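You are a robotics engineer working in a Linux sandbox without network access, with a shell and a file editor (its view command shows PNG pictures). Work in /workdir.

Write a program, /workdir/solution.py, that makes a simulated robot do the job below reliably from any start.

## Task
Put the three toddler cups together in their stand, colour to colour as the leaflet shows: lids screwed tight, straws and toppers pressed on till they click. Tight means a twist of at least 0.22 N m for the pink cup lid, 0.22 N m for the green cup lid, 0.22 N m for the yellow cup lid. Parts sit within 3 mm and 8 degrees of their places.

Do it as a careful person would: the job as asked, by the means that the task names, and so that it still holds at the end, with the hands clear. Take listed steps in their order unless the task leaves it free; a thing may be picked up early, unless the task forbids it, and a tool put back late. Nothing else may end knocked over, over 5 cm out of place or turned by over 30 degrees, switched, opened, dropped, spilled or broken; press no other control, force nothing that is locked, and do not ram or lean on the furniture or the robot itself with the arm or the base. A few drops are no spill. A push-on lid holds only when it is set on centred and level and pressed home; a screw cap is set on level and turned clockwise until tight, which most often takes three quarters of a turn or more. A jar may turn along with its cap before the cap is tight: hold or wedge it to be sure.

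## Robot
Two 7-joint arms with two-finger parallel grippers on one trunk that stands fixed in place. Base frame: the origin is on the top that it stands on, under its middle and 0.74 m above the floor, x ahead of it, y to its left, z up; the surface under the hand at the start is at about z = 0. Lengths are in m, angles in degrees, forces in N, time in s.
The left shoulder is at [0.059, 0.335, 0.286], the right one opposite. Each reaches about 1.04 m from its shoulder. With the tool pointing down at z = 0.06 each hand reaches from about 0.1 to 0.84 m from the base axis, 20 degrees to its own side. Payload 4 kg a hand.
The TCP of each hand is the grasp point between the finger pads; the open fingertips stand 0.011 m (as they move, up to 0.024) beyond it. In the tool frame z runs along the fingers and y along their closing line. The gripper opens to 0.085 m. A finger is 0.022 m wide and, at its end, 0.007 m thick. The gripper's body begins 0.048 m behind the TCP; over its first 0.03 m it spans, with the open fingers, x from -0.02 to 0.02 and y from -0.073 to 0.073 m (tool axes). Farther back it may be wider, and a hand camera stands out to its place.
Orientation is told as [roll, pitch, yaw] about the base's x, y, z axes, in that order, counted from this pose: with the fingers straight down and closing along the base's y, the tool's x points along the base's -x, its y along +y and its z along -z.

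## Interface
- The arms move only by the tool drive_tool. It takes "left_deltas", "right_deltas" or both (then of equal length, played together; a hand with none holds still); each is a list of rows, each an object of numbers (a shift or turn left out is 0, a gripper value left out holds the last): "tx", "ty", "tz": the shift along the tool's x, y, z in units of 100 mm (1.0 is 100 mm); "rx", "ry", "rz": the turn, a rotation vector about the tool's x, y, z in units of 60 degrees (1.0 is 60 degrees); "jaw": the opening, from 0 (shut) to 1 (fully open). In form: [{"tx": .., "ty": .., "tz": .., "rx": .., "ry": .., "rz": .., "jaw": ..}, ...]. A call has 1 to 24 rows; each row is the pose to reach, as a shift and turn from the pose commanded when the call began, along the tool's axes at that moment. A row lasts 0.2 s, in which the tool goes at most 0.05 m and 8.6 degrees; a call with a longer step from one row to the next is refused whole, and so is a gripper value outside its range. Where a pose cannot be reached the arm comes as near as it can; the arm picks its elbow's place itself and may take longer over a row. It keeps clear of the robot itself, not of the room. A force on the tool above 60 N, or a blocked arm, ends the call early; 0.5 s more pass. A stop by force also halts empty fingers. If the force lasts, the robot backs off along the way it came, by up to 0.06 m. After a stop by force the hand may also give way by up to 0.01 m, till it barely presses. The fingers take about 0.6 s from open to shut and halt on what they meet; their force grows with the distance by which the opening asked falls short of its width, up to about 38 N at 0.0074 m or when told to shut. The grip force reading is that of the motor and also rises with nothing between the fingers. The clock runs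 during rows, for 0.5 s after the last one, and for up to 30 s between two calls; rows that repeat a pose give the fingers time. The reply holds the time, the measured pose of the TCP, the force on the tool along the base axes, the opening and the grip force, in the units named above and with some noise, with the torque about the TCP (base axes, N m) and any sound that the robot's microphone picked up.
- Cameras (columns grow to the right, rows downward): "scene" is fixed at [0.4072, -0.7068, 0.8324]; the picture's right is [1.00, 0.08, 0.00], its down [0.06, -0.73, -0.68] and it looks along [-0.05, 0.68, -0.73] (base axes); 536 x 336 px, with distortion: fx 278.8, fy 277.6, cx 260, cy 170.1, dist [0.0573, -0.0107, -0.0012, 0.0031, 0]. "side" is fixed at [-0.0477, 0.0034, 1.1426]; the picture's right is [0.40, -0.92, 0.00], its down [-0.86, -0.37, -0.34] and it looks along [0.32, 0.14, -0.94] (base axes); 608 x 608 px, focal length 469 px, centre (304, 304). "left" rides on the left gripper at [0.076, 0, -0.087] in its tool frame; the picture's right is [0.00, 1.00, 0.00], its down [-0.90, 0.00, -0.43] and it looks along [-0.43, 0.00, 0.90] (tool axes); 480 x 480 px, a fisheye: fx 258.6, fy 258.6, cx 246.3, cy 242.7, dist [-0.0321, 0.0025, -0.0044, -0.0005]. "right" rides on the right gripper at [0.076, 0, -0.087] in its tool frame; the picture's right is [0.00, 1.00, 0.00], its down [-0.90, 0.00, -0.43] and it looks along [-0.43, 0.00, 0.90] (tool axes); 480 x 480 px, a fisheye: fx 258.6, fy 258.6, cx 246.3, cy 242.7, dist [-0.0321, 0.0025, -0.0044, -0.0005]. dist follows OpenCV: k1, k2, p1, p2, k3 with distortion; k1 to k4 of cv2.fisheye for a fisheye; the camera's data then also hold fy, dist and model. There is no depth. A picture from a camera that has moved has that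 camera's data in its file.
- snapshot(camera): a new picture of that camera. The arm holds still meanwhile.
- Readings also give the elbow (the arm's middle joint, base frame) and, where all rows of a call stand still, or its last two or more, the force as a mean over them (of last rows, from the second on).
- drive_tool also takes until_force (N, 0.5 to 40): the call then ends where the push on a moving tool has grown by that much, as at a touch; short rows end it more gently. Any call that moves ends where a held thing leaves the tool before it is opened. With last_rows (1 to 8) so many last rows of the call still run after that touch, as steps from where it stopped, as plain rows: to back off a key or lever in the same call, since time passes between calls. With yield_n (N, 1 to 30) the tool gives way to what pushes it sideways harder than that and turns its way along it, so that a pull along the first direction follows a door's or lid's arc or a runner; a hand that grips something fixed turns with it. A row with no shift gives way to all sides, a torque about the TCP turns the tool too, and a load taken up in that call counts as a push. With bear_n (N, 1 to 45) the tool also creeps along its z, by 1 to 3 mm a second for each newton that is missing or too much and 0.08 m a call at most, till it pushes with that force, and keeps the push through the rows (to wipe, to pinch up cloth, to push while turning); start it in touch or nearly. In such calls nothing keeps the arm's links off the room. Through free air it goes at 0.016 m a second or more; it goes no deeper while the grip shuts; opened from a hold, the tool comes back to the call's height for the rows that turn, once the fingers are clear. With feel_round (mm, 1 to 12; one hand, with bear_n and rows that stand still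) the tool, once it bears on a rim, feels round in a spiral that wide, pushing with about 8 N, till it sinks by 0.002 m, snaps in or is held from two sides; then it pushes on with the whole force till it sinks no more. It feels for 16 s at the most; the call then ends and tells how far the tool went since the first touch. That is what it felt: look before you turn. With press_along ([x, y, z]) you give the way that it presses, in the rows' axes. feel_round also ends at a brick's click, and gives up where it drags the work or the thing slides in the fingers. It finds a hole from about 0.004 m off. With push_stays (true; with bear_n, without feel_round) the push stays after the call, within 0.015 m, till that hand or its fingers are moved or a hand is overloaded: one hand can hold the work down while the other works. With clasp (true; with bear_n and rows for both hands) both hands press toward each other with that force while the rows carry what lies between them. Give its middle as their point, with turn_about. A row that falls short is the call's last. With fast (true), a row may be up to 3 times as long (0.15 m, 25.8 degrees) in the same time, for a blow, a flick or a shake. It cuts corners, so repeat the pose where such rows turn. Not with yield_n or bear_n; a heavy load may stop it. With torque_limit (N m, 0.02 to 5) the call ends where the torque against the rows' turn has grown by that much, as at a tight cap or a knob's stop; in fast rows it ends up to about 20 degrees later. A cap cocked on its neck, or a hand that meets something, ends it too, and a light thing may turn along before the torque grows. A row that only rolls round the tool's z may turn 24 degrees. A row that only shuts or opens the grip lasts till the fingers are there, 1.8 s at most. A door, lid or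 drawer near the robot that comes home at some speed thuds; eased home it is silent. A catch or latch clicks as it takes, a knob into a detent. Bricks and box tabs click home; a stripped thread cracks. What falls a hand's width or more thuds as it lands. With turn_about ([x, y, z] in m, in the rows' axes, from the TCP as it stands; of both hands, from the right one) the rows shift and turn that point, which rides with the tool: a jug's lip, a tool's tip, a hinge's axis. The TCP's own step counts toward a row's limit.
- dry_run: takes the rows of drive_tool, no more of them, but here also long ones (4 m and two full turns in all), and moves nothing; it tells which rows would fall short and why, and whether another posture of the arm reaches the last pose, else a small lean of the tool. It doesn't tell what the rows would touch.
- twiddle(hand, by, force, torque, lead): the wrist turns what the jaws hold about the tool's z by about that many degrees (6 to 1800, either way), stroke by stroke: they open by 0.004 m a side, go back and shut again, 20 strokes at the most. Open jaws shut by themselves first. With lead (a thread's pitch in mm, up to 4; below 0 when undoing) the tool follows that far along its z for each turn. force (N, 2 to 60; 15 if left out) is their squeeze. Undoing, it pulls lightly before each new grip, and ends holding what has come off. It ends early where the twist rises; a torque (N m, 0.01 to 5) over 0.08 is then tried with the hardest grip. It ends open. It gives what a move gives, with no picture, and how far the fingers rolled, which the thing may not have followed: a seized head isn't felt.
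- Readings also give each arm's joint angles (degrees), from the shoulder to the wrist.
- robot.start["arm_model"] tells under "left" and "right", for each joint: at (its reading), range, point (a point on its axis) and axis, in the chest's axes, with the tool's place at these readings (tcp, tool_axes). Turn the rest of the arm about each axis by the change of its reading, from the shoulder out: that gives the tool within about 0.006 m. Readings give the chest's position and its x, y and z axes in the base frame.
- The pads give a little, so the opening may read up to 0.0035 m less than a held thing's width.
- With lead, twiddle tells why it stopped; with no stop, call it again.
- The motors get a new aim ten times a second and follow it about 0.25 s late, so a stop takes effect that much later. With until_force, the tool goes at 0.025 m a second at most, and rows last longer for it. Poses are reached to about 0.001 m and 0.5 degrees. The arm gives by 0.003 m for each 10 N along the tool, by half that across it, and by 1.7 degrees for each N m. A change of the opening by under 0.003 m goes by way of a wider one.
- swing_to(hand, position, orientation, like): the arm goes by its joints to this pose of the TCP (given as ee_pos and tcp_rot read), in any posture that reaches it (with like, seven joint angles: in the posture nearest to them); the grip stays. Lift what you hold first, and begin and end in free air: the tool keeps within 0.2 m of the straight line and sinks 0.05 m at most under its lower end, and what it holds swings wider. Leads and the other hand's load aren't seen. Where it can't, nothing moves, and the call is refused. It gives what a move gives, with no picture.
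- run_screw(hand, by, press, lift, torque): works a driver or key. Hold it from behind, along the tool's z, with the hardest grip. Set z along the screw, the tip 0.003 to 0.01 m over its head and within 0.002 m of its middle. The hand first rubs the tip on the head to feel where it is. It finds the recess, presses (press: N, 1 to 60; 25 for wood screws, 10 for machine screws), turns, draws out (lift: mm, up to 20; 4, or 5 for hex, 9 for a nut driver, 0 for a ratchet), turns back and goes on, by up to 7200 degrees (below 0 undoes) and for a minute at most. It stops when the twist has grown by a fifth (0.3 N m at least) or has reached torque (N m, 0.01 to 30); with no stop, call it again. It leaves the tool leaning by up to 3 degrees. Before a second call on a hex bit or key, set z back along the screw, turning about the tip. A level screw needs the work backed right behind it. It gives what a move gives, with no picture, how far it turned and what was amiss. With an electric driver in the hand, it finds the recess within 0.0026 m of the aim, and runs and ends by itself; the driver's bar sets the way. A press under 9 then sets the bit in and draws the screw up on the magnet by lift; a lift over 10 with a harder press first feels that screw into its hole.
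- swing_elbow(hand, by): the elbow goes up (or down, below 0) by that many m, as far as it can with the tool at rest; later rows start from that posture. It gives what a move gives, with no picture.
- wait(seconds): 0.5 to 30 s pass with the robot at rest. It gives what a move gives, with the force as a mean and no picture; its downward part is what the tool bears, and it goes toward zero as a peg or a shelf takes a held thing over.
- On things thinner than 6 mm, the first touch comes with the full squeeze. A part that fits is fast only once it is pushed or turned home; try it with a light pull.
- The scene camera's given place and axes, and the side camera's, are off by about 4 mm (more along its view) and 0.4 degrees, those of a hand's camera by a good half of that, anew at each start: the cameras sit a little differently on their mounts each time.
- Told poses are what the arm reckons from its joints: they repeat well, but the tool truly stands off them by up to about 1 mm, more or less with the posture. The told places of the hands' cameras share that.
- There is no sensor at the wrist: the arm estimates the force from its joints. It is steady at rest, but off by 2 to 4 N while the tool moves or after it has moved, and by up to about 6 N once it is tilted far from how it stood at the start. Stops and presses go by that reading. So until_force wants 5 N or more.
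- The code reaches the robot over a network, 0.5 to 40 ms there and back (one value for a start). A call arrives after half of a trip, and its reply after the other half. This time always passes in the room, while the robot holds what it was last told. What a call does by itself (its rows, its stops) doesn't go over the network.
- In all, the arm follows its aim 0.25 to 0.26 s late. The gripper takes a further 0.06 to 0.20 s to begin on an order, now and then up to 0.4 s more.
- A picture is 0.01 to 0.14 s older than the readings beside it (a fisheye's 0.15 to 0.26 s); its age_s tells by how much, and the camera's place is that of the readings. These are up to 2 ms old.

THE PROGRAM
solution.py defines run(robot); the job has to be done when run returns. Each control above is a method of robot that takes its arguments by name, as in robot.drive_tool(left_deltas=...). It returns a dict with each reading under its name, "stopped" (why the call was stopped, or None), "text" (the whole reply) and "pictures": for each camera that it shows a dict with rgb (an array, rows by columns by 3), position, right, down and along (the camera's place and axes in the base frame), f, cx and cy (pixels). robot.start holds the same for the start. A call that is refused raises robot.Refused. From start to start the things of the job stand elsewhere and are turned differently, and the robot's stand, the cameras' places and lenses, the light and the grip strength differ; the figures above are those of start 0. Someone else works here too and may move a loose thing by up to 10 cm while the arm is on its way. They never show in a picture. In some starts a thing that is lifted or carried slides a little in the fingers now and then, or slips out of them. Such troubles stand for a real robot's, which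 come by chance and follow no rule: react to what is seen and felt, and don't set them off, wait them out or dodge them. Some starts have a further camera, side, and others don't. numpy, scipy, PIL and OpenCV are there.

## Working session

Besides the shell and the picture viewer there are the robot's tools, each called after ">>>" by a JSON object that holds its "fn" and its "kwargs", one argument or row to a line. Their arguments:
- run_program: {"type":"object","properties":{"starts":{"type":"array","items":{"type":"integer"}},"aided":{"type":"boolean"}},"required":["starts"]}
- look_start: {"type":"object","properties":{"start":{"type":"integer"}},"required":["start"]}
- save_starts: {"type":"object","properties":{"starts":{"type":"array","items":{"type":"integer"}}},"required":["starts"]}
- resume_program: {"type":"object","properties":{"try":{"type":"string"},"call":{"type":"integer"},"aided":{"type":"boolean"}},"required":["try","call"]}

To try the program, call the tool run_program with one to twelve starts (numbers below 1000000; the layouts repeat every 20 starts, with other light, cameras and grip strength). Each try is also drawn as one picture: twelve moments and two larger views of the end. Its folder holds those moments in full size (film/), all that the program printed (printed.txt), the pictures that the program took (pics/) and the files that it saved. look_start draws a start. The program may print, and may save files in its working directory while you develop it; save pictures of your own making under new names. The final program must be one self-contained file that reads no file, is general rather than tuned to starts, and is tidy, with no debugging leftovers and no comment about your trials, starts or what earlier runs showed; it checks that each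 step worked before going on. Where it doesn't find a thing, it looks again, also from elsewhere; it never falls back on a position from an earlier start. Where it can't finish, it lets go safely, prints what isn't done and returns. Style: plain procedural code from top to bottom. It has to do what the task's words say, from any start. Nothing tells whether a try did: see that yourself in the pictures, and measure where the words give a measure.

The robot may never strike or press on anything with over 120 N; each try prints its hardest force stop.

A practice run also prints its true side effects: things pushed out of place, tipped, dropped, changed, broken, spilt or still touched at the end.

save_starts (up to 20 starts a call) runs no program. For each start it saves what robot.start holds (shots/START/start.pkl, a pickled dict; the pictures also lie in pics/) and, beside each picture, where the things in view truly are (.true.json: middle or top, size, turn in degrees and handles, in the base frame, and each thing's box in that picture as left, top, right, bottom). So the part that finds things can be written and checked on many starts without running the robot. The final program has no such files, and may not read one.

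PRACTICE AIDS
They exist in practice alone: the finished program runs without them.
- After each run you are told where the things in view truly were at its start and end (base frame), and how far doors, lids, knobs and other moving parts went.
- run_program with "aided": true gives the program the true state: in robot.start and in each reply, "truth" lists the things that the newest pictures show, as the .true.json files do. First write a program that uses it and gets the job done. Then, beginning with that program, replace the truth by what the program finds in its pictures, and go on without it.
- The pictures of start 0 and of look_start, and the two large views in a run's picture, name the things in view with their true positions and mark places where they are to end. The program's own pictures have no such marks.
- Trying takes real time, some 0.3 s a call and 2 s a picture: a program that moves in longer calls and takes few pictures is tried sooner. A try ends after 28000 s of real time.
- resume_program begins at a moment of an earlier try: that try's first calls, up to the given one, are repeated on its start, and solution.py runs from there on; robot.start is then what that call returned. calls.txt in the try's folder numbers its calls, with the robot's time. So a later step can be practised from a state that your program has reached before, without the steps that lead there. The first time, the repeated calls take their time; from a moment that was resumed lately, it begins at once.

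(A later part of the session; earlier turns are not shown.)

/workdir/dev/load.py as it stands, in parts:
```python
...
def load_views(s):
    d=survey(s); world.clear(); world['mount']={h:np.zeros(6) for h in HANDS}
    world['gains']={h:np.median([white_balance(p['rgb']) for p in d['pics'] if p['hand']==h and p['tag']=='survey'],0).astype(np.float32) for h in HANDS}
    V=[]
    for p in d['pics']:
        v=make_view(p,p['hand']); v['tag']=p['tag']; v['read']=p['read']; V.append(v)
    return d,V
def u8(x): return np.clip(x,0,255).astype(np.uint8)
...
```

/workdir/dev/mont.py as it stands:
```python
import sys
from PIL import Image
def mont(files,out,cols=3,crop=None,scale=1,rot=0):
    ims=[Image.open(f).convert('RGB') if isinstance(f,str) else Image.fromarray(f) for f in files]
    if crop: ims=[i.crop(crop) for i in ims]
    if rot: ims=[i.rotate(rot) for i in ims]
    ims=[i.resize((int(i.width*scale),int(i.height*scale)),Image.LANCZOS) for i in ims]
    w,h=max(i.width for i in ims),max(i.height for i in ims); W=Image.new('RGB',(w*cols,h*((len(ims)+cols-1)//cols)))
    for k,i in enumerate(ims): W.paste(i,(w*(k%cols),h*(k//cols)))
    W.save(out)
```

```bash
cd /workdir && cat src/c_stand.py src/d_room.py src/e_fit.py
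```

```text
# ---------------------------------------------------------------- the stand

def dot_places(stand):
    """The three dots of a stand (x and y of the middle ring, heading from pink to yellow)."""
    along = heading(stand[2])
    middle = at_height(stand, PLATE_TOP) - DOT_TO_RING * np.cross(UP, along)
    return middle + np.outer([-PITCH, 0, PITCH], along)


def ring_place(colour, z):
    stand = world["stand"]
    return at_height(stand, z) + (COLOURS.index(colour) - 1) * PITCH * heading(stand[2])


def find_stand(views):
    """The stand's pose from its row of dots, or None."""
    cell = .002
    grid = level_grid(np.arange(0, .62, cell), np.arange(-.45, .5, cell), PLATE_TOP)
    spots = []
    for colour in COLOURS:
        seen = merged(views, lambda view: view["masks"][colour], grid).astype(np.float32)
        spot = cv2.blur(seen, (3, 3)) - 2 * cv2.blur(seen, (11, 11)) + .5 * cv2.blur(seen, (5, 5))
        spots.append(spot)
    wide = [ndimage.maximum_filter(spot, 5) for spot in spots]
    angles = np.arange(0, 360.)
    best, stand = .15, None
    for i, j in peaks(spots[1], 7, 12):
        steps = heading(angles)[:, 1::-1] * PITCH / cell
        ends = np.array([sample(wide[0], [j, i] - steps), sample(wide[2], [j, i] + steps)])
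        score = np.minimum(ends.min(0), spots[1][i, j]) + .2 * ends.sum(0)
        if score.max() > best:
            best, angle = score.max(), angles[score.argmax()]
            stand = np.r_[(grid[i, j] + DOT_TO_RING * heading(angle + 90))[:2], angle]
    return stand


def find_dot(view, colour, place):
    """The pixel of a dot that lies near this place, or None if it isn't seen whole."""
    steps = np.arange(-.009, .0091, .0005)
    patch = level_grid(steps, steps, 0)
    radius = norm(patch)
    if unit(view["eye"] - place)[2] < .6:
        return None
    start = place
    for _ in range(4):
        weight = sample(view["masks"][colour], project(view, place + patch)) * (radius < .009)
        if weight.sum() < 60:
            return None
        place = place + np.tensordot(weight, patch, 2) / weight.sum()
    inner, outer = radius < .6 * DOT_RADIUS, (radius > 1.3 * DOT_RADIUS) & (radius < .009)
    for _ in range(3):
        pixels = project(view, place + patch)
        rgb = sample(view["rgb"], pixels)
        ground = np.median(rgb[outer], 0)
        tint = np.median(rgb[inner], 0) - ground
        tint_only = tint - ground * (tint @ ground) / (ground @ ground)
        weight = ramp((rgb - ground) @ tint_only / (tint @ tint_only + 1e-6), .2, .8) * (radius < .009)
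        place = place + np.tensordot(weight, patch, 2) / (weight.sum() + 1e-6)
    area = weight.sum() * .0005 ** 2 / (np.pi * DOT_RADIUS ** 2)
    whole = .8 < area < 1.25 and weight[outer].mean() < .15 and sample(view["clear"], pixels).min() > .5
    return project(view, place) if whole and norm(place - start) < .012 else None


def sight_dots(views, stand):
    sights = [(view, k, find_dot(view, COLOURS[k], place))
              for view in views for k, place in enumerate(dot_places(stand))]
    return [sight for sight in sights if sight[2] is not None]


def calibrate(hand, views):
    """Finds a hand camera's mounting error from the dots, seen from several sides."""
    sights = sight_dots(views, world["stand"])
    spread = np.array([.002] * 3 + [.003] * 3)

    def misfit(x):
        for view in views:
            remount(view, x[:6] * spread)
        places = dot_places(world["stand"] + x[6:] * [.001, .001, 1])
        return np.concatenate([(project(view, places[k]) - pixel) / .3 for view, k, pixel in sights]
                              + [.5 * x[:6]])

    if len(sights) < 6:
        return False
    fit = least_squares(misfit, np.full(9, .1), diff_step=.05, loss="soft_l1")
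    misfit(fit.x)
    world["mount"][hand] = fit.x[:6] * spread
    world["stand"] = world["stand"] + fit.x[6:] * [.001, .001, 1]
    world["debug"] = fit, sights
    return True


# ---------------------------------------------------------------- the room

def match_table(wood, grid, boxes, lows, highs):
    """Where a pattern of boxes (x from, x to, y from, y to, weight) fits the wood best."""
    cell = grid[1, 0, 0] - grid[0, 0, 0]
    sums = cv2.integral(2 * wood.astype(np.float64) - 1)
    i, j = (np.arange(*np.round((np.array([lows[k], highs[k]]) - grid[0, 0, k]) / cell).astype(int))
            for k in (0, 1))
    score = 0
    for *box, weight in boxes:
        a, b, c, d = np.round(np.array(box) / cell).astype(int)
        rows = [np.clip(i + k, 0, len(wood))[:, None] for k in (a, b)]
        cols = [np.clip(j + k, 0, wood.shape[1]) for k in (c, d)]
        score = score + weight * (sums[rows[1], cols[1]] - sums[rows[0], cols[1]]
                                  - sums[rows[1], cols[0]] + sums[rows[0], cols[0]])
    a, b = np.unravel_index(score.argmax(), score.shape)
    return grid[i[a], j[b], :2] - cell / 2


def find_room(views):
    """The table's far right corner, the rack, the tray and the leaflet's foot."""
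    grid = level_grid(np.arange(-.05, .85, .002), np.arange(-.85, .9, .002), .002)
    wood = merged(views, lambda view: view["wood"], grid)
    corner = match_table(wood, grid, [(-.5, 0, 0, .05, 1), (-.5, 0, -.05, 0, -1), (-.1, 0, 0, .3, 1),
                                      (0, .04, 0, .3, -1), (-.44, -.14, .08, .31, -.2),
                                      (-.44, -.14, .81, 1.04, -.2)], (.45, -.8), (.8, -.25))
    x, y = TRAY_HALF
    outline = [(-x, x, -y, y, -2), (-x - .015, x + .015, -y - .015, y + .015, 1)]
    trays = [match_table(wood, grid, outline, corner + offset - .06, corner + offset + .06)
             for offset in ([-.29, .195], [-.29, .926])]
    foot = corner + [-.2, .56]
    front = [(-.02, 0, -.2, .2, 1), (0, .012, -.2, .2, -1)]
    foot[0] = match_table(wood, grid, front, foot - [.04, .002], foot + [.04, .002])[0]
    world.update(corner=corner, trays=trays, leaflet=foot)


# ---------------------------------------------------------------- fitting a part to pictures
# A pose is a pair: the middle of the part's foot, and its axis from foot to top.

def length_of(kind):
    return max(z for z, _ in PROFILES[kind])


def middle_of(kind, pose):
    return pose[0] + pose[1] * length_of(kind) / 2


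def radius_at(kind, heights):
    """The outer radius of a part at these heights along its axis; negative beyond its ends."""
    z, r = np.array(PROFILES[kind], float).T
    top = np.argmax(z) + 1
    return np.interp(heights, z[1:top] + np.arange(top - 1) * 1e-7, r[1:top], left=-1, right=-1)


def outline(kind, pose, view, above=-1.):
    """A part's visible edges: points, outward normals in the picture, and which bound its shape."""
    foot, axis = pose
    z, r = np.array(PROFILES[kind], float).T
    normals = unit(np.c_[np.diff(z), -np.diff(r)])
    height = (view["eye"] - foot) @ axis
    offset = view["eye"] - foot - height * axis + 1e-6 * across(axis)[0]
    frame = np.array([unit(offset), np.cross(axis, unit(offset)), axis])
    spacing = max(.0025, r.max() / 7)
    rows = []
    for k, (nr, nz) in enumerate(normals):
        reach = (nr * r[k] - nz * (height - z[k])) / norm(offset)
        if nr > abs(reach):
            c = reach / nr
            count = int(np.ceil(np.hypot(z[k + 1] - z[k], r[k + 1] - r[k]) / spacing))
            for s in np.sqrt(1 - c * c) * np.array([1, -1]):
                for t in (np.arange(count) + .5) / count:
                    rt, zt = r[k] + t * (r[k + 1] - r[k]), z[k] + t * (z[k + 1] - z[k])
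                    rows.append([rt * c, rt * s, zt, -nz * c, -nz * s, nr, nr * c, nr * s, nz, 1])
        br, bz = normals[k - 1]
        if k and br * nz - bz * nr > 0:
            count = max(14, int(2 * np.pi * r[k] / spacing))
            for a in np.arange(count) * 2 * np.pi / count:
                c, s = np.cos(a), np.sin(a)
                faces = [n[0] * (norm(offset) * c - r[k]) + n[1] * (height - z[k]) > 0
                         for n in normals[k - 1:k + 1]]
                if faces[0] != faces[1] or (faces[0] and br * nr + bz * nz < .8):
                    rows.append([r[k] * c, r[k] * s, z[k], -s, c, 0,
                                 (br + nr) * c, (br + nr) * s, bz + nz, faces[0] != faces[1]])
    rows = np.array(rows)
    rays = unit([norm(offset), 0, height] - rows[:, :3])
    steps = np.arange(.002, .1, .002)
    blocked = []
    for way in (1, -1):
        line = rows[:, None, :3] + way * steps[:, None] * rays[:, None]
        blocked.append((norm(line[..., :2]) < radius_at(kind, line[..., 2]) - .0005).any(1))
    shown = ~blocked[0] & (rows[:, 2] >= above)
    points = foot + rows[shown, :3] @ frame
    here, along, out = (project(view, points + .001 * d @ frame)
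                        for d in (np.zeros(3), rows[shown, 3:6], rows[shown, 6:9]))
    normal = unit(along - here)[:, ::-1] * [1, -1]
    normal *= np.where(np.sum(normal * (out - here), 1) < 0, -1, 1)[:, None]
    return points, normal, (rows[shown, 9] > 0) & ~blocked[1][shown]


def shifted(points, pivot, twists):
    """Points moved by each twist (a shift, and a turn in radians about the pivot)."""
    turns = Rotation.from_rotvec(twists[:, 3:]).as_matrix()
    return (points - pivot) @ turns.transpose(0, 2, 1) + (pivot + twists[:, :3])[:, None]


def shifted_pose(pose, pivot, twist):
    foot, tip = shifted(np.array([pose[0], pose[0] + pose[1]]), pivot, twist[None])[0]
    return foot, unit(tip - foot)


def freedoms(shifts, turns=()):
    """The ways a pose may be off, each as a twist of its likely size."""
    return np.array([[*s, 0, 0, 0] for s in shifts] + [[0, 0, 0, *np.radians(t)] for t in turns], float)


def match(kind, colour, pose, views, twists, pivot, width=1.5, above=-1.):
    """How well the pictures show the part at each twist of this pose (about 0 to 1)."""
    total, weight = np.zeros(len(twists)), 0
    for view in views:
        points, normal, bounds = outline(kind, pose, view, above)
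        seen = sample(view["clear"], project(view, points)) > .5 if len(points) else []
        if np.sum(seen) < 8:
            continue
        pixels = project(view, shifted(points[seen], pivot, twists))
        normal, bounds = normal[seen], bounds[seen]
        double = np.c_[normal[:, 0] ** 2 - normal[:, 1] ** 2, 2 * normal[:, 0] * normal[:, 1]]
        score = (sample(view["edges" if width < 2 else "soft edges"], pixels) * double).sum(-1).mean(1)
        if colour and bounds.any():
            mask, step = view["masks"][colour], normal[bounds] * width
            inside, outside = (sample(mask, pixels[:, bounds] + way * step) for way in (-1, 1))
            score = .4 * score + .6 * (inside - outside).mean(1)
        total, weight = total + seen.mean() * score, weight + seen.mean()
    return total / max(weight, .5)


def search(kind, colour, pose, views, ways, rounds=5, tries=200, above=-1.):
    """The best matching pose near a guess, by ever closer random tries; and its match."""
    pivot = middle_of(kind, pose)
    mean, spread, score = np.zeros(len(ways)), np.eye(len(ways)), 0
    for k in range(rounds):
        steps = rng.multivariate_normal(np.zeros(len(ways)), spread, tries)
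        steps[0] = 0
        twist = mean @ ways
        scores = match(kind, colour, shifted_pose(pose, pivot, twist), views, steps @ ways,
                       pivot + twist[:3], 3 if k < rounds - 3 else 1.5, above)
        ranks = np.argsort(.004 * ((mean + steps) ** 2).sum(1) - scores)
        elite = steps[ranks[:tries // 12]] - steps[ranks[0]]
        mean, score = mean + steps[ranks[0]], scores[ranks[0]]
        spread = .7 * elite.T @ elite / len(elite) + .1 * spread
    return shifted_pose(pose, pivot, mean @ ways), score


def nearest_edges(view, pixels, normal, reach):
    """How far along each normal the picture's edge lies, and how clear it is (0 to 1)."""
    offsets = np.arange(-reach - 1, reach + 1.01, .5)
    line = pixels[:, None] + offsets[:, None] * normal[:, None]
    rgb = sample(view["rgb"], line)
    slope = ndimage.gaussian_filter1d(norm(rgb[:, 2:] - rgb[:, :-2]), 1, axis=1)
    crest = (slope[:, 1:-1] >= slope[:, :-2]) & (slope[:, 1:-1] > slope[:, 2:])
    k = (slope[:, 1:-1] * crest * np.exp(-(offsets[2:-2] / reach) ** 2)).argmax(1)
    rows = np.arange(len(k))
    before, top, after = (slope[rows, k + i] for i in range(3))
    offset = offsets[2 + k] + .25 * np.clip((after - before) / (2 * top - before - after + 1e-6), -2, 2)
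    return offset, crest[rows, k] * ramp(top, 2, 12) * (sample(view["clear"], pixels) > .9)


def polish(kind, pose, views, ways, prior=None, above=-1.):
    """The pose fitted to the pictures' edges, and the share of its outline that lies on them."""
    start = prior or pose
    pivot = middle_of(kind, start)
    twist = np.r_[middle_of(kind, pose) - pivot, np.cross(start[1], pose[1])]
    x, share = np.r_[np.linalg.lstsq(ways.T, twist, rcond=None)[0], 0], 0
    for reach in (2.5, 2, 1.5, 1.5):
        twist = x[:-1] @ ways
        pose = shifted_pose(start, pivot, twist)
        slopes, offsets, weights = [], [], []
        for view in views:
            points, normal, bounds = outline(kind, pose, view, above)
            if len(points) < 8:
                continue
            pixels = project(view, points)
            moved = project(view, shifted(points, pivot + twist[:3], ways * .1))
            offset, weight = nearest_edges(view, pixels, normal, reach)
            seen = sample(view["clear"], pixels) > .9
            slopes.append(np.c_[10 * ((moved - pixels) * normal).sum(-1).T, .5 * bounds][seen])
            offsets.append((offset - .5 * x[-1] * bounds)[seen])
            weights.append(weight[seen])
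        if sum(map(len, weights)) < 12:
            return pose, 0
        slope, offset, weight = (np.concatenate(a) for a in (slopes, offsets, weights))
        step = np.zeros(len(x))
        for _ in range(6):
            miss = offset - slope @ step
            w = weight / (1 + (miss / (.3 * reach)) ** 2) ** 2
            step = np.linalg.solve(slope.T * w @ slope + np.eye(len(x)), slope.T * w @ offset - x)
        x, share = x + step, np.mean(weight * (np.abs(miss) < .8))
    return shifted_pose(start, pivot, x[:-1] @ ways), share
```

```bash
cd /workdir && cat src/f_arm.py && cat dev/load.py dev/data.py && ls dev runs
```

```text
# ---------------------------------------------------------------- the arms

SIDE = {"left": 1, "right": -1}
UPPER_ARM, FOREARM, HAND_LENGTH = .4208, .3143, .3095
JOINT_LOW = np.array([-175, -126, -175, 2, -175, -117, -175])
JOINT_HIGH = np.array([175, 126, 175, 145, 175, 117, 175])
CAMERA = np.array([.076, 0, -.087])
FULL_OPENING, PAD_HALF = .085, .011
FINGERS_DOWN = np.diag([-1.0, 1.0, -1.0])


def other(hand):
    return HANDS[1 - HANDS.index(hand)]


def shoulder(hand):
    return np.array([.06, .33 * SIDE[hand], .2858])


def joint_signs(hand):
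    s = SIDE[hand]
    return np.array([-s, 1, s, 1, s, 1, s])


def spin(axis, radians):
    """Rotation matrices about the base's y (1) or z (2) axis."""
    i, j = (axis + 1) % 3, (axis + 2) % 3
    m = np.zeros(np.shape(radians) + (3, 3))
    m[..., axis, axis] = 1
    m[..., i, i] = m[..., j, j] = np.cos(radians)
    m[..., j, i], m[..., i, j] = np.sin(radians), -np.sin(radians)
    return m


def forward(hand, joints):
    """Elbow, wrist, TCP and tool axes at these joint angles."""
    a = np.moveaxis(np.radians(joints) * joint_signs(hand), -1, 0)
    upper = spin(2, a[0]) @ spin(1, a[1])
    fore = upper @ spin(2, a[2]) @ spin(1, a[3])
    axes = fore @ spin(2, a[4]) @ spin(1, a[5]) @ spin(2, a[6] + np.pi)
    elbow = shoulder(hand) + UPPER_ARM * upper[..., 2]
    wrist = elbow + FOREARM * fore[..., 2]
    return elbow, wrist, wrist + HAND_LENGTH * axes[..., 2], axes


def postures(hand, tcp, axes):
    """Joint angles for a pose, with several elbows and both wrists; NaN where there are none."""
    reach = (tcp - HAND_LENGTH * axes[..., 2] - shoulder(hand))[..., None, :]
    twist = np.radians([0, -30, 30, -60, 60])
    with np.errstate(invalid="ignore"):
        bend = np.arccos((norm(reach) ** 2 - UPPER_ARM ** 2 - FOREARM ** 2) / (2 * UPPER_ARM * FOREARM))
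        out, up = FOREARM * np.sin(bend), UPPER_ARM + FOREARM * np.cos(bend)
        flat = norm(reach[..., :2])
        aside = np.arcsin(out * np.sin(twist) / flat)
        pan = np.arctan2(reach[..., 1], reach[..., 0]) - aside
        lean = np.arctan2(flat * np.cos(aside), reach[..., 2]) - np.arctan2(out * np.cos(twist), up)
        fore = spin(2, pan) @ spin(1, lean) @ spin(2, twist) @ spin(1, bend)
        m = np.swapaxes(fore, -1, -2) @ (axes * [-1, -1, 1])[..., None, :, :]
        joints = np.stack(np.broadcast_arrays(
            pan, lean, twist, bend, np.arctan2(m[..., 1, 2], m[..., 0, 2]),
            np.arccos(np.clip(m[..., 2, 2], -1, 1)), np.arctan2(m[..., 2, 1], -m[..., 2, 0])), -1)
        flipped = joints * [1, 1, 1, 1, 1, -1, 1] + np.pi * np.array([0, 0, 0, 0, 1, 0, 1])
        joints = np.degrees(np.concatenate([joints, flipped], -2)) * joint_signs(hand)
        return (joints + 180) % 360 - 180


def strain(joints):
    """A cost that grows near the joint limits and is infinite at them."""
    margin = np.minimum(joints - JOINT_LOW, JOINT_HIGH - joints) / [2, 1, 2, 1, 2, 1, 2]
    cost = (np.clip(22 - margin, 0, None) ** 2).sum(-1) / 6 + .25 * np.abs(joints[..., 2])
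    return np.where(margin.min(-1) > 4, cost + .1 * np.abs(joints[..., 4]), np.inf)


def travel(a, b):
    difference = np.abs(a - b)
    return difference.max(-1) + .1 * difference.sum(-1)


def tool_axes(fingers, closing):
    return np.stack(np.broadcast_arrays(np.cross(closing, fingers), closing, fingers), -1)


def leaning(azimuth, tilt):
    """Tool axes with the camera toward this azimuth, and the hand leant that way by the tilt."""
    azimuth, tilt = np.broadcast_arrays(azimuth, np.radians(tilt))
    fingers = -np.sin(tilt)[..., None] * heading(azimuth) - np.cos(tilt)[..., None] * UP
    return tool_axes(fingers, heading(azimuth - 90))


def fingertip(opening):
    """How far the fingertips stand beyond the TCP."""
    return np.sqrt(.0575 ** 2 - (opening / 2 - .0057) ** 2) - .033


def hand_spheres(opening):
    """The gripper, its camera and the wrist as spheres (x, y, z, radius) in tool axes."""
    y, z = opening / 2, fingertip(opening)
    finger = [(x, y + .0035, z - .003, .0037) for x in (-.008, -.0027, .0027, .008)]
    finger += [(x, y + .0065, z - back, .007) for x in (-.0047, .0047) for back in (.012, .021, .031)]
    finger += [(0, y + .012, z - .044, .014), (0, y + .017, z - .056, .016), (0, y / 2 + .033, -.075, .023),
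               (0, .025, -.072, .023), (.06, .018, -.165, .033)]
    body = [(0, 0, -.07, .022), (0, 0, -.11, .045), (.079, 0, -.098, .026), (.05, 0, -.122, .024)]
    body += [(0, 0, -back, .052) for back in (.15, .19, .23, .27, .31)]
    return np.array(finger + [(x, -y, z, r) for x, y, z, r in finger] + body)


def load_spheres(kind, pose):
    """A held part as small spheres over its skin, in the axes of its pose."""
    first, second = across(pose[1])
    round_ = np.outer(np.cos(np.arange(8) * np.pi / 4), first) + np.outer(np.sin(np.arange(8) * np.pi / 4), second)
    points = [pose[0] + z * pose[1] + max(0, r - .004) * (round_ if r > .008 else round_[:1] * 0)
              for low, high, r in BULK[kind] for z in np.linspace(low, high, int((high - low) / .025) + 2)]
    points = np.concatenate(points)
    return np.c_[points, np.full(len(points), .004)]


def carried(spheres, tcp, axes):
    return spheres[:, :3] @ np.swapaxes(axes, -1, -2) + tcp[..., None, :]


def link_spheres(hand, joints):
    elbow, wrist = (p[..., None, :] for p in forward(hand, joints)[:2])
    share = np.linspace(0, 1, 6)[:, None]
    return np.concatenate([elbow + .6 * share * (shoulder(hand) - elbow), wrist + share * (elbow - wrist)], -2)


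# ---------------------------------------------------------------- what stands in the way

def part_cylinders(kind, pose):
    return [[*(pose[0] + pose[1] * (low + high) / 2), *pose[1], (high - low) / 2, r] for low, high, r in BULK[kind]]


def rod(start, end, radius):
    start, end = np.array(start), np.array(end)
    return [*(start + end) / 2, *unit(end - start), norm(end - start) / 2, radius]


def pegs():
    """The rack's pegs: top and radius."""
    x, y = world["trays"][0]
    return [(np.array([x + ahead, y + aside, top]), radius) for aside in (-.089, 0, .089)
            for ahead, top, radius in ((.105, .040, .008), (-.102, .015, .0115))]


def obstacles(hand=None, without=None, partner=None):
    """Cylinders, boxes and spheres that one hand must avoid; partner is the other arm's posture."""
    cylinders = [rod((0, 0, 0), (0, 0, 1.2), .06)]
    cylinders += [rod(at_height(shoulder(h), 0), at_height(shoulder(h), .36), .058) for h in HANDS]
    boxes = [(-9, 9, -9, 9, -9, 0)]
    if "corner" in world:
        x, y = world["corner"]
        boxes += [(x - .008, 9, -9, 9, -9, 9), (-9, 9, y + 1.29, 9, -9, 9), (x - .16, 9, -9, y - .08, -9, 9),
                  (-9, x - .085, y + 1.081, 9, -9, .128)]
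        for middle in world["trays"]:
            (x0, y0), (x1, y1) = middle - TRAY_HALF, middle + TRAY_HALF
            boxes += [(x0, x1, y0, y1, 0, TRAY_FLOOR)]
            boxes += [(*span, 0, TRAY_RIM) for span in ((x0, x0 + .007, y0, y1), (x1 - .007, x1, y0, y1),
                                                        (x0, x1, y0, y0 + .007), (x0, x1, y1 - .007, y1))]
        cylinders += [rod(at_height(top, 0), top, radius + .002) for top, radius in pegs()]
    if "stand" in world:
        along = heading(world["stand"][2])
        cylinders += [rod(ring_place(colour, 0), ring_place(colour, RING_TOP), .035) for colour in COLOURS]
        middle = ring_place("green", PLATE_TOP / 2)
        for aside in np.linspace(-.049, .037, 7):
            start = middle + aside * np.cross(UP, along)
            cylinders += [rod(start - .15 * along, start + .15 * along, .0085)]
    for part in world["parts"]:
        if part["pose"] is not None and part is not without:
            cylinders += part_cylinders(part["kind"], part["pose"])
    spheres = np.zeros((0, 4))
    if hand:
        joints = joints_of(other(hand)) if partner is None else partner
        own = hand_spheres(world["readings"][other(hand) + "_width"])
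        links = link_spheres(other(hand), joints)
        spheres = np.r_[np.c_[carried(own, *forward(other(hand), joints)[2:]), own[:, 3] + .004][own[:, 3] > .005],
                        np.c_[links, np.full(len(links), .075)]]
    return np.array(cylinders), np.array(boxes, float), spheres


def distance(points, things):
    """The distance from each point to the nearest obstacle, exact up to about 0.1."""
    cylinders, boxes, spheres = things
    flat = np.nan_to_num(points.reshape(-1, 3))
    least = np.full(len(flat), .2)
    for x0, x1, y0, y1, z0, z1 in boxes:
        gap = np.maximum([x0, y0, z0] - flat, flat - [x1, y1, z1])
        least = np.minimum(least, np.where(gap.max(1) > 0, norm(np.maximum(gap, 0)), gap.max(1)))
    if "leaflet" in world:
        x, y, z = (flat - at_height(world["leaflet"], 0)).T
        gap = np.stack([.5 * z - .866 * x - .008, np.abs(y) - .22, z - .272], 1)
        least = np.minimum(least, np.where(gap.max(1) > 0, np.maximum(.8 * norm(np.maximum(gap, 0)), gap.max(1)),
                                           gap.max(1)))
    square = (flat ** 2).sum(1)[:, None]
    low, high = flat.min(0) - .1, flat.max(0) + .1
    for shapes in (cylinders, spheres):
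        size = shapes[:, -2:].sum(1) if shapes is cylinders else shapes[:, 3]
        shapes = shapes[((shapes[:, :3] > low - size[:, None]) & (shapes[:, :3] < high + size[:, None])).all(1)]
        apart = square - 2 * flat @ shapes[:, :3].T + (shapes[:, :3] ** 2).sum(1)
        if shapes.shape[1] == 4:
            gaps = np.sqrt(np.abs(apart)) - shapes[:, 3]
        else:
            along = flat @ shapes[:, 3:6].T - (shapes[:, :3] * shapes[:, 3:6]).sum(1)
            radial, axial = np.sqrt(np.abs(apart - along ** 2)) - shapes[:, 7], np.abs(along) - shapes[:, 6]
            gaps = np.maximum(np.maximum(radial, axial), np.sqrt(np.maximum(radial, 0) ** 2 + np.maximum(axial, 0) ** 2)
                              - (np.maximum(radial, axial) < 0))
        least = np.minimum(least, gaps.min(1, initial=1))
    return least.reshape(points.shape[:-1])


def hand_clearance(spheres, tcp, axes, things):
    return (distance(carried(spheres, tcp, axes), things) - spheres[:, 3]).min(-1)


def arm_clearance(hand, joints, things):
    return distance(link_spheres(hand, joints), things).min(-1) - .062


def in_sight(eye, point, things, short=.035):
    """Whether nothing stands between a camera and a point."""
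    steps = np.arange(short, norm(eye - point) - .03, .008)
    return len(steps) == 0 or distance(point + steps[:, None] * unit(eye - point), things).min() > 0


import sys,glob,pickle,time; sys.path.insert(0,'/workdir/dev')
for f in sorted(glob.glob('/workdir/src/*.py')): exec(compile(open(f).read(),f,'exec'))
from mont import mont
from data import survey
np.set_printoptions(precision=4,suppress=True,linewidth=170)
def load_views(s):
    d=survey(s); world.clear(); world['mount']={h:np.zeros(6) for h in HANDS}
    world['gains']={h:np.median([white_balance(p['rgb']) for p in d['pics'] if p['hand']==h and p['tag']=='survey'],0).astype(np.float32) for h in HANDS}
    V=[]
    for p in d['pics']:
        v=make_view(p,p['hand']); v['tag']=p['tag']; v['read']=p['read']; V.append(v)
    return d,V
def u8(x): return np.clip(x,0,255).astype(np.uint8)
def rect(v,o,ex,ey,w,h,res,gain=1,step=None):
    a,b=np.meshgrid(np.arange(int(w/res)+1)*res-w/2,np.arange(int(h/res)+1)*res-h/2)
    X=np.array(o,float)+a[...,None]*np.array(ex)+b[...,None]*np.array(ey)
    im=u8(cv2.remap(v['rgb'],project(v,X).astype(np.float32),None,cv2.INTER_CUBIC)*gain).copy()
    if step:
        o2=im.copy()
        for k in range(-int(w/2/step),int(w/2/step)+1):
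            x=int(round((k*step+w/2)/res)); cv2.line(o2,(x,0),(x,im.shape[0]),(0,0,255) if k else (255,0,0),1); cv2.putText(im,str(int(round(k*step*1000))),(x+2,12),0,0.35,(255,0,0))
        for k in range(-int(h/2/step),int(h/2/step)+1):
            y=int(round((k*step+h/2)/res)); cv2.line(o2,(0,y),(im.shape[1],y),(0,0,255) if k else (255,0,0),1); cv2.putText(im,str(int(round(-k*step*1000))),(2,y-2),0,0.35,(255,0,0))
        im=cv2.addWeighted(im,0.7,o2,0.3,0)
    return im
def calibrated(s):
    d,V=load_views(s); world['stand']=find_stand([v for v in V if v['tag']=='survey'])
    for h in HANDS:
        R=[v for v in V if v['hand']==h]
        if any(v['tag']=='calib' for v in R): calibrate(h,R)
    return d,V
def cloud(V):
    sift=cv2.SIFT_create(contrastThreshold=.015); F=[sift.detectAndCompute(cv2.resize(u8(v['rgb']),None,fx=2,fy=2),u8(cv2.resize(v['clear'],None,fx=2,fy=2))) for v in V]; out=[]
    def rays(v,px):
        n=(px-v['centre'])/v['focal']; rd=norm(n); t=rd.copy(); k=v['dist']
        for _ in range(8): t=rd/(1+t**2*(k[0]+t**2*(k[1]+t**2*(k[2]+t**2*k[3]))))
        return np.c_[n/rd[:,None]*np.sin(t)[:,None],np.cos(t)]@v['axes']
    for i in range(len(V)):
        for j in range(i):
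            if not .05<norm(V[i]['eye']-V[j]['eye'])<.3: continue
            M=[m for m,n in cv2.BFMatcher().knnMatch(F[i][1],F[j][1],k=2) if m.distance<.7*n.distance]
            if not M: continue
            a=rays(V[i],np.array([F[i][0][m.queryIdx].pt for m in M])/2-.25); b=rays(V[j],np.array([F[j][0][m.trainIdx].pt for m in M])/2-.25)
            w=V[j]['eye']-V[i]['eye']; n=np.cross(a,b); t=np.sum(np.cross(w,b)*n,1)/np.sum(n*n,1); ok=(np.abs(unit(n)@w)<.0015)&(t>0)&(norm(n)>.15)
            out.append((V[i]['eye']+a*t[:,None])[ok])
    return np.concatenate(out)
def overlay(v,items,size=None,n=260,gain=1,c=None):
    kind,pose=items[0][:2]; c=middle_of(kind,pose) if c is None else c; uv=project(v,c); half=(size or max(length_of(kind),.06)*1.35)/2/norm(c-v['eye'])*v['focal'][0]; k=n/2/half
    M=np.array([[k,0,n/2-k*uv[0]],[0,k,n/2-k*uv[1]]]); im=u8(cv2.warpAffine(v['rgb']*gain,M,(n,n),flags=cv2.INTER_CUBIC)).copy()
    for it in items:
        p,nm,b=outline(it[0],it[1],v,*it[2:])
        for q,bb in zip(project(v,p),b):
            x,y=M@[*q,1]
            if abs(x)<1e4 and abs(y)<1e4: cv2.circle(im,(int(round(x*16)),int(round(y*16))),12,(0,0,255) if bb else (255,0,0),-1,cv2.LINE_AA,4)
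    return im
def kind_of(name):
    for k,n in (('boot','boot'),('cup','toddler'),('seal','seal'),('lid','lid'),('straw','drinking'),('topper','topper')):
        if n in name: break
    else: return None,None
    c=[c for c in COLOURS if c in name]+[{'r':'pink','f':'green','c':'yellow'}.get(name[0])]
    return k,c[0]
def loadpic(f,h='right'):
    P=pickle.load(open(f,'rb')); world.setdefault('mount',{h:np.zeros(6) for h in HANDS}); world['gains']={h:white_balance(P['rgb']).astype(np.float32)}; return make_view(P,h)
import glob,pickle
def survey(s):
    f=sorted(glob.glob(f'/workdir/runs/01[1-4]_start{100+s}/survey.pkl'))[-1]
    d=pickle.load(open(f,'rb'))
    for i,p in enumerate(d['pics']): p.setdefault('tag','survey' if i<12 else 'calib')
    return d
_s=survey
def survey(s):
    if s<100: return _s(s)
    return pickle.load(open(sorted(glob.glob(f'/workdir/runs/*_start{s}/survey.pkl'))[-1],'rb'))
dev:
all0.py
base0.py
cam0.py
data.py
exp1.py
exp2.py
exp3.py
exp4.py
exp5.py
exp6.py
expc.py
kin0.py
load.py
mont.py
t1.py
t10.py
t11.py
t2.py
t3.py
t4.py
t5.py
t6.py
t7.py
t8.py
t9.py

runs:
002_start0
003_start8
004_start8
005_start28
006_start28
007_start28
008_start28
009_start28
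010_start28
011_start100
011_start105
012_start101
012_start102
012_start103
013_start104
013_start105
013_start106
013_start107
013_start108
013_start109
013_start110
013_start111
013_start112
014_start113
014_start114
014_start115
014_start116
014_start117
014_start118
014_start119
015_start120
015_start126
015_start135
```

```bash
cd /workdir && cat dev/base0.py dev/exp6.py dev/mont.py; cat truth.py | head -50; ls runs/015_start120 runs/005_start28 runs/010_start28; cat shots/0/pics/*side*.true.json | head -c 2500
```

```text
import numpy as np, cv2, pickle, time
from scipy.spatial.transform import Rotation as Rot
R0=np.diag([-1.,1.,-1.])
S={}
def rot_of(rpy): return Rot.from_euler('xyz',rpy,degrees=True).as_matrix()@R0
def rpy_of(R): return Rot.from_matrix(R@R0).as_euler('xyz',degrees=True)
def pose(h): r=S['r']; return np.array(r[h+'_ee_pos']),rot_of(r[h+'_tcp_rot'])
def call(name,**k):
    r=getattr(S['robot'],name)(**k)
    if 'left_ee_pos' in r: S['r']=r
    if r.get('stopped'):
        print('STOPPED',name,r['stopped'])
        if 'blocked' in r['stopped'] or 'left the tool' in r['stopped']: raise RuntimeError('stop')
    return r
def row(p0,Ra,p,R,jaw=None):
    d=Ra.T@(p-p0)*10; w=np.degrees(Rot.from_matrix(Ra.T@R).as_rotvec())/60
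    o=dict(tx=d[0],ty=d[1],tz=d[2],rx=w[0],ry=w[1],rz=w[2]); o={k:float(v) for k,v in o.items()}
    if jaw is not None: o['jaw']=float(jaw)
    return o
def move(h,p,R=None,jaw=None,step=0.045,**k):
    p=np.array(p,float)
    while True:
        p0,Ra=pose(h)
        if R is None: R=Ra
        w=Rot.from_matrix(Ra.T@R).as_rotvec()
        n=int(max(1,np.ceil(np.linalg.norm(p-p0)/step),np.ceil(np.degrees(np.linalg.norm(w))/8)))
        rows=[row(p0,Ra,p0+(p-p0)*i/n,Ra@Rot.from_rotvec(w*i/n).as_matrix(),jaw) for i in range(1,min(n,24)+1)]
        r=call('drive_tool',**{h+'_deltas':rows},**k)
        if n<=24 or r['stopped']: return r
def grip(h,jaw): return call('drive_tool',**{h+'_deltas':[{'jaw':jaw}]})
def snap(h,name=None):
    r=call('snapshot',camera=h); P=r['pictures'][h]
    if name: pickle.dump(P,open(name+'.pkl','wb')); cv2.imwrite(name+'.png',P['rgb'][:,:,::-1])
    return P
def init(robot): S['robot']=robot; S['r']=robot.start
def show(h):
    r=S['r']; print(h,r['time_s'],r[h+'_ee_pos'],r[h+'_tcp_rot'],'F',r[h+'_ft_force'],'T',r[h+'_torque'],'w',r[h+'_width'],r[h+'_grip_force'],r[h+'_joint angles'])
def run(robot):
    init(robot); kinit(robot.start); out=[]; truth={}
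    def shot(h,tag,w=True):
        if w: call('wait',seconds=0.5)
        r=call('snapshot',camera=h); P=dict(r['pictures'][h]); P['read']={k:v for k,v in S['r'].items() if k.startswith(('left_','right_'))}; P['hand']=h; P['tag']=tag; out.append(P)
        for t in r['truth']: truth[(t['name'],round(t['centre'][0],2),round(t['centre'][1],2))]=t
    def sw(h,p,R,sw=0):
        q=[x for x in iks(h,p,R,sws=(sw,)) if abs(x[4])<120 and abs(x[2])<90]
        if not q: return False
        t0=S['r']['time_s']; q0=np.array(S['r'][h+'_joint angles'])
        try: call('swing_to',hand=h,position=[float(x) for x in p],orientation=[float(x) for x in rpy_of(R)],like=[float(x) for x in q[0]])
        except robot.Refused as e: print('refused',h,p,e); return False
        log.append((S['r']['time_s']-t0,q0,q[0],np.array(S['r'][h+'_joint angles']),p,np.array(S['r'][h+'_ee_pos']),R,pose(h)[1]))
        return True
    log=[]
    sw('right',[0.39,-0.42,0.3],tool(180)); sw('left',[0.39,0.42,0.3],tool(180))
    c=[t for t in robot.start['truth'] if 'stand' in t['name']][0]['centre']
    for h in ('left','right'):
        sg=1 if h=='left' else -1
        for x,y in ((0.39,0.30),(0.39,0.09),(0.25,0.09),(0.27,0.30)):
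            if sw(h,[x,y*sg,0.27],tool(180)): shot(h,'survey')
        p=[min(c[0],0.33)-0.03,c[1],0.19]
        az=np.degrees(np.arctan2(p[1]-0.33*sg,p[0]-0.06))
        for d in (0,-60,-120):
            if sw(h,p,tool(180+az+d)): shot(h,'calib')
        for d in (0,60,120):
            if sw(h,p,tool(180+az+d)): shot(h,'calib')
        p[2]=0.14
        for d in (120,0,-120):
            if sw(h,p,tool(180+az+d)): shot(h,'low')
        p[2]=0.17
        for s in (-25,25):
            if sw(h,p,tool(180+az),s): shot(h,'elbow')
        for pit in (-25,35):
            if sw(h,p,tool(180+az,pit)): shot(h,'tilt')
        sw(h,[0.39,0.42*sg,0.3],tool(180))
    pickle.dump(dict(pics=out,truth=list(truth.values()),log=log,start={k:v for k,v in robot.start.items()}),open('survey.pkl','wb'))
import sys
from PIL import Image
def mont(files,out,cols=3,crop=None,scale=1,rot=0):
    ims=[Image.open(f).convert('RGB') if isinstance(f,str) else Image.fromarray(f) for f in files]
    if crop: ims=[i.crop(crop) for i in ims]
    if rot: ims=[i.rotate(rot) for i in ims]
    ims=[i.resize((int(i.width*scale),int(i.height*scale)),Image.LANCZOS) for i in ims]
    w,h=max(i.width for i in ims),max(i.height for i in ims); W=Image.new('RGB',(w*cols,h*((len(ims)+cols-1)//cols)))
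    for k,i in enumerate(ims): W.paste(i,(w*(k%cols),h*(k//cols)))
    W.save(out)
import json,glob
def things(s):
    out=[]
    for f in glob.glob(f'/workdir/shots/{s}/pics/*.true.json'):
        for t in json.load(open(f))['things']:
            if not any(o['name']==t['name'] and o['centre']==t['centre'] for o in out): out.append(t)
    return sorted(out,key=lambda t:t['name'])
if __name__=='__main__':
    import pickle
    for s in range(20):
        st=pickle.load(open(f'shots/{s}/start.pkl','rb'))
        print('---',s,list(st['pictures']),st['left_ee_pos'],st['right_ee_pos'], st['chest position'])
        for t in things(s): print('  ',t['name'][:22].ljust(22),t['centre'],t['yaw'],t['tilt'],t['foot_top_z'], t['size'] if s<1 else '')
runs/005_start28:
boot_at.pkl
boot_at.png
boot_held.pkl
boot_held.png
boot_hover.pkl
boot_hover.png
boot_in.pkl
boot_in.png
boot_over.pkl
boot_over.png
calls.txt
cup_at.pkl
cup_at.png
cup_held.pkl
cup_held.png
cup_hover.pkl
cup_hover.png
cup_in.pkl
cup_in.png
cup_over.pkl
cup_over.png
film
film.png
lid_at.pkl
lid_at.png
lid_held.pkl
lid_held.png
lid_hover.pkl
lid_hover.png
lid_over.pkl
lid_over.png
pics
printed.txt
seal_at.pkl
seal_at.png
seal_held.pkl
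seal_held.png
seal_hover.pkl
seal_hover.png
seal_in.pkl
seal_in.png
seal_over.pkl
seal_over.png
solution.py

runs/010_start28:
calls.txt
film
film.png
frog_at.pkl
frog_at.png
frog_held.pkl
frog_held.png
frog_hover.pkl
frog_hover.png
frog_on.pkl
frog_on.png
frog_over.pkl
frog_over.png
pics
printed.txt
solution.py
straw_at.pkl
straw_at.png
straw_held.pkl
straw_held.png
straw_hover.pkl
straw_hover.png
straw_in.pkl
straw_in.png
straw_on.pkl
straw_on.png
straw_over.pkl
straw_over.png
straw_side.pkl
straw_side.png

runs/015_start120:
calls.txt
film
film.png
pics
printed.txt
solution.py
survey.pkl
{"time_s": 0.0, "things": [{"name": "bamboo cup stand", "centre": [0.351, 0.143, 0.013], "size": [0.3, 0.1, 0.026], "yaw": -77.0, "tilt": 0, "foot_top_z": [0.0, 0.026], "box": [255, 275, 376, 331]}, {"name": "pink cup boot", "centre": [0.248, 0.377, 0.021], "size": [0.058, 0.058, 0.034], "yaw": 39.0, "tilt": 0, "foot_top_z": [0.004, 0.038], "box": [203, 288, 229, 314]}, {"name": "pink toddler cup", "centre": [0.14, 0.262, 0.048], "size": [0.052, 0.052, 0.095], "yaw": -19.0, "tilt": 0, "foot_top_z": [0.0, 0.095], "box": [223, 339, 250, 369]}, {"name": "straw seal", "centre": [0.358, -0.394, 0.017], "size": [0.048, 0.048, 0.098], "yaw": 155.0, "tilt": 74, "foot_top_z": [-0.024, 0.058], "box": [503, 365, 530, 392]}, {"name": "green cup boot", "centre": [0.25, 0.545, 0.021], "size": [0.058, 0.058, 0.034], "yaw": -5.0, "tilt": 0, "foot_top_z": [0.004, 0.038]}, {"name": "green toddler cup", "centre": [0.338, 0.544, 0.052], "size": [0.052, 0.052, 0.095], "yaw": -34.0, "tilt": 0, "foot_top_z": [0.004, 0.099], "box": [170, 227, 187, 260]}, {"name": "straw seal", "centre": [0.185, -0.311, 0.018], "size": [0.048, 0.048, 0.098], "yaw": -32.0, "tilt": 82, "foot_top_z": [-0.017, 0.054], "box": [453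, 418, 489, 455]}, {"name": "yellow cup boot", "centre": [0.146, 0.505, 0.017], "size": [0.058, 0.058, 0.034], "yaw": 26.0, "tilt": 0, "foot_top_z": [0.0, 0.034], "box": [155, 306, 167, 322]}, {"name": "yellow toddler cup", "centre": [0.458, 0.453, 0.052], "size": [0.052, 0.052, 0.095], "yaw": -109.0, "tilt": 0, "foot_top_z": [0.004, 0.099], "box": [212, 201, 237, 236]}, {"name": "straw seal", "centre": [0.577, -0.328, 0.015], "size": [0.048, 0.048, 0.098], "yaw": 180.0, "tilt": 76, "foot_top_z": [-0.02, 0.05], "box": [511, 279, 535, 303]}, {"name": "pink cup lid", "centre": [0.329, -0.257, 0.023], "size": [0.058, 0.058, 0.037], "yaw": 43.0, "tilt": 0, "foot_top_z": [0.004, 0.041], "box": [451, 358, 477, 383]}, {"name": "pink drinking straw", "centre": [0.583, -0.241, 0.026], "size": [0.023, 0.023, 0.052], "yaw": 148.0, "tilt": 0, "foot_top_z": [0.0, 0.052]}, {"name": "rabbit topper", "centre": [0.464, 0.585, 0.032], "size": [0.028, 0.028, 0.057], "yaw": 68.0, "tilt": 0, "foot_top_z": [0.004, 0.061], "box": [178, 196, 190, 213]}, {"name": "green cup lid", "centre": [0.373, -0.101, 0.019], "size": [0.058, 0.058, 0.037], "yaw": 76.0, "tilt": 0, "foot_top_z": [0.0, 0.037], "box": [397, 318, 421, 343]}, {"name": "green drinking straw", "centre": [0.293, -0.348, 0.03], "size": [0.0
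```

View /workdir/start0/pics/000_side.png

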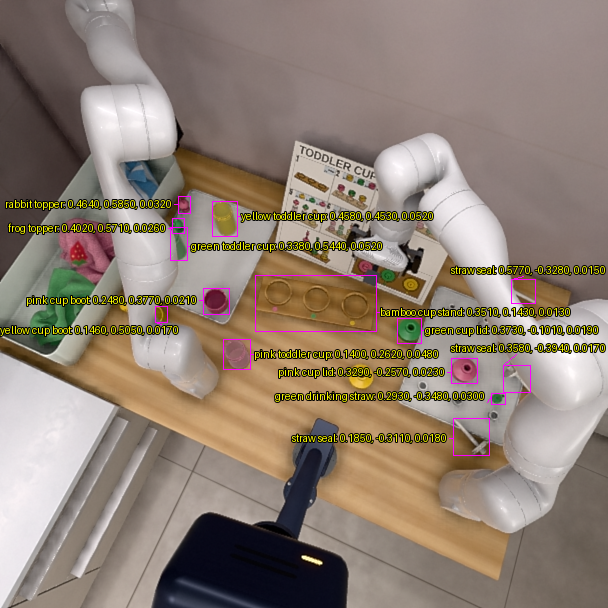

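```bash
cd /workdir && cat > dev/u1.py <<'E'
exec(open('dev/load.py').read())
d,V=load_views(3)
print([v['tag'] for v in V])
mont([u8(v['rgb']) for v in V if v['tag']=='survey'],'v/a.png',cols=4,scale=.8)
for t in sorted(d['truth'],key=lambda t:t['name']): print(t['name'],t['centre'],t['tilt'],t['yaw'])
E
python3 dev/u1.py
```

```text
['survey', 'survey', 'survey', 'survey', 'survey', 'survey', 'survey', 'survey', 'survey', 'survey', 'survey', 'survey', 'seal', 'seal', 'seal', 'seal', 'seal', 'seal', 'calib', 'calib', 'calib']
bamboo cup stand [0.242, -0.082, 0.013] 0 -111.0
frog topper [0.202, 0.285, 0.026] 0 -134.0
green cup boot [0.308, 0.227, 0.021] 0 -90.0
green cup lid [0.347, -0.32, 0.023] 0 -42.0
green drinking straw [0.169, -0.293, 0.03] 0 26.0
green toddler cup [0.385, 0.339, 0.052] 0 78.0
pink cup boot [0.308, 0.315, 0.021] 0 -90.0
pink cup lid [0.273, -0.506, 0.023] 0 159.0
pink drinking straw [0.118, -0.418, 0.026] 0 35.0
pink toddler cup [0.32, 0.138, 0.048] 0 -27.0
rabbit topper [0.057, 0.167, 0.028] 0 121.0
straw seal [0.492, -0.365, 0.017] 74 -87.0
straw seal [0.435, -0.47, 0.019] 77 -140.0
straw seal [0.245, -0.407, 0.019] 76 29.0
yellow cup boot [0.308, 0.403, 0.021] 0 -90.0
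yellow toddler cup [0.542, 0.262, 0.048] 0 -149.0
```

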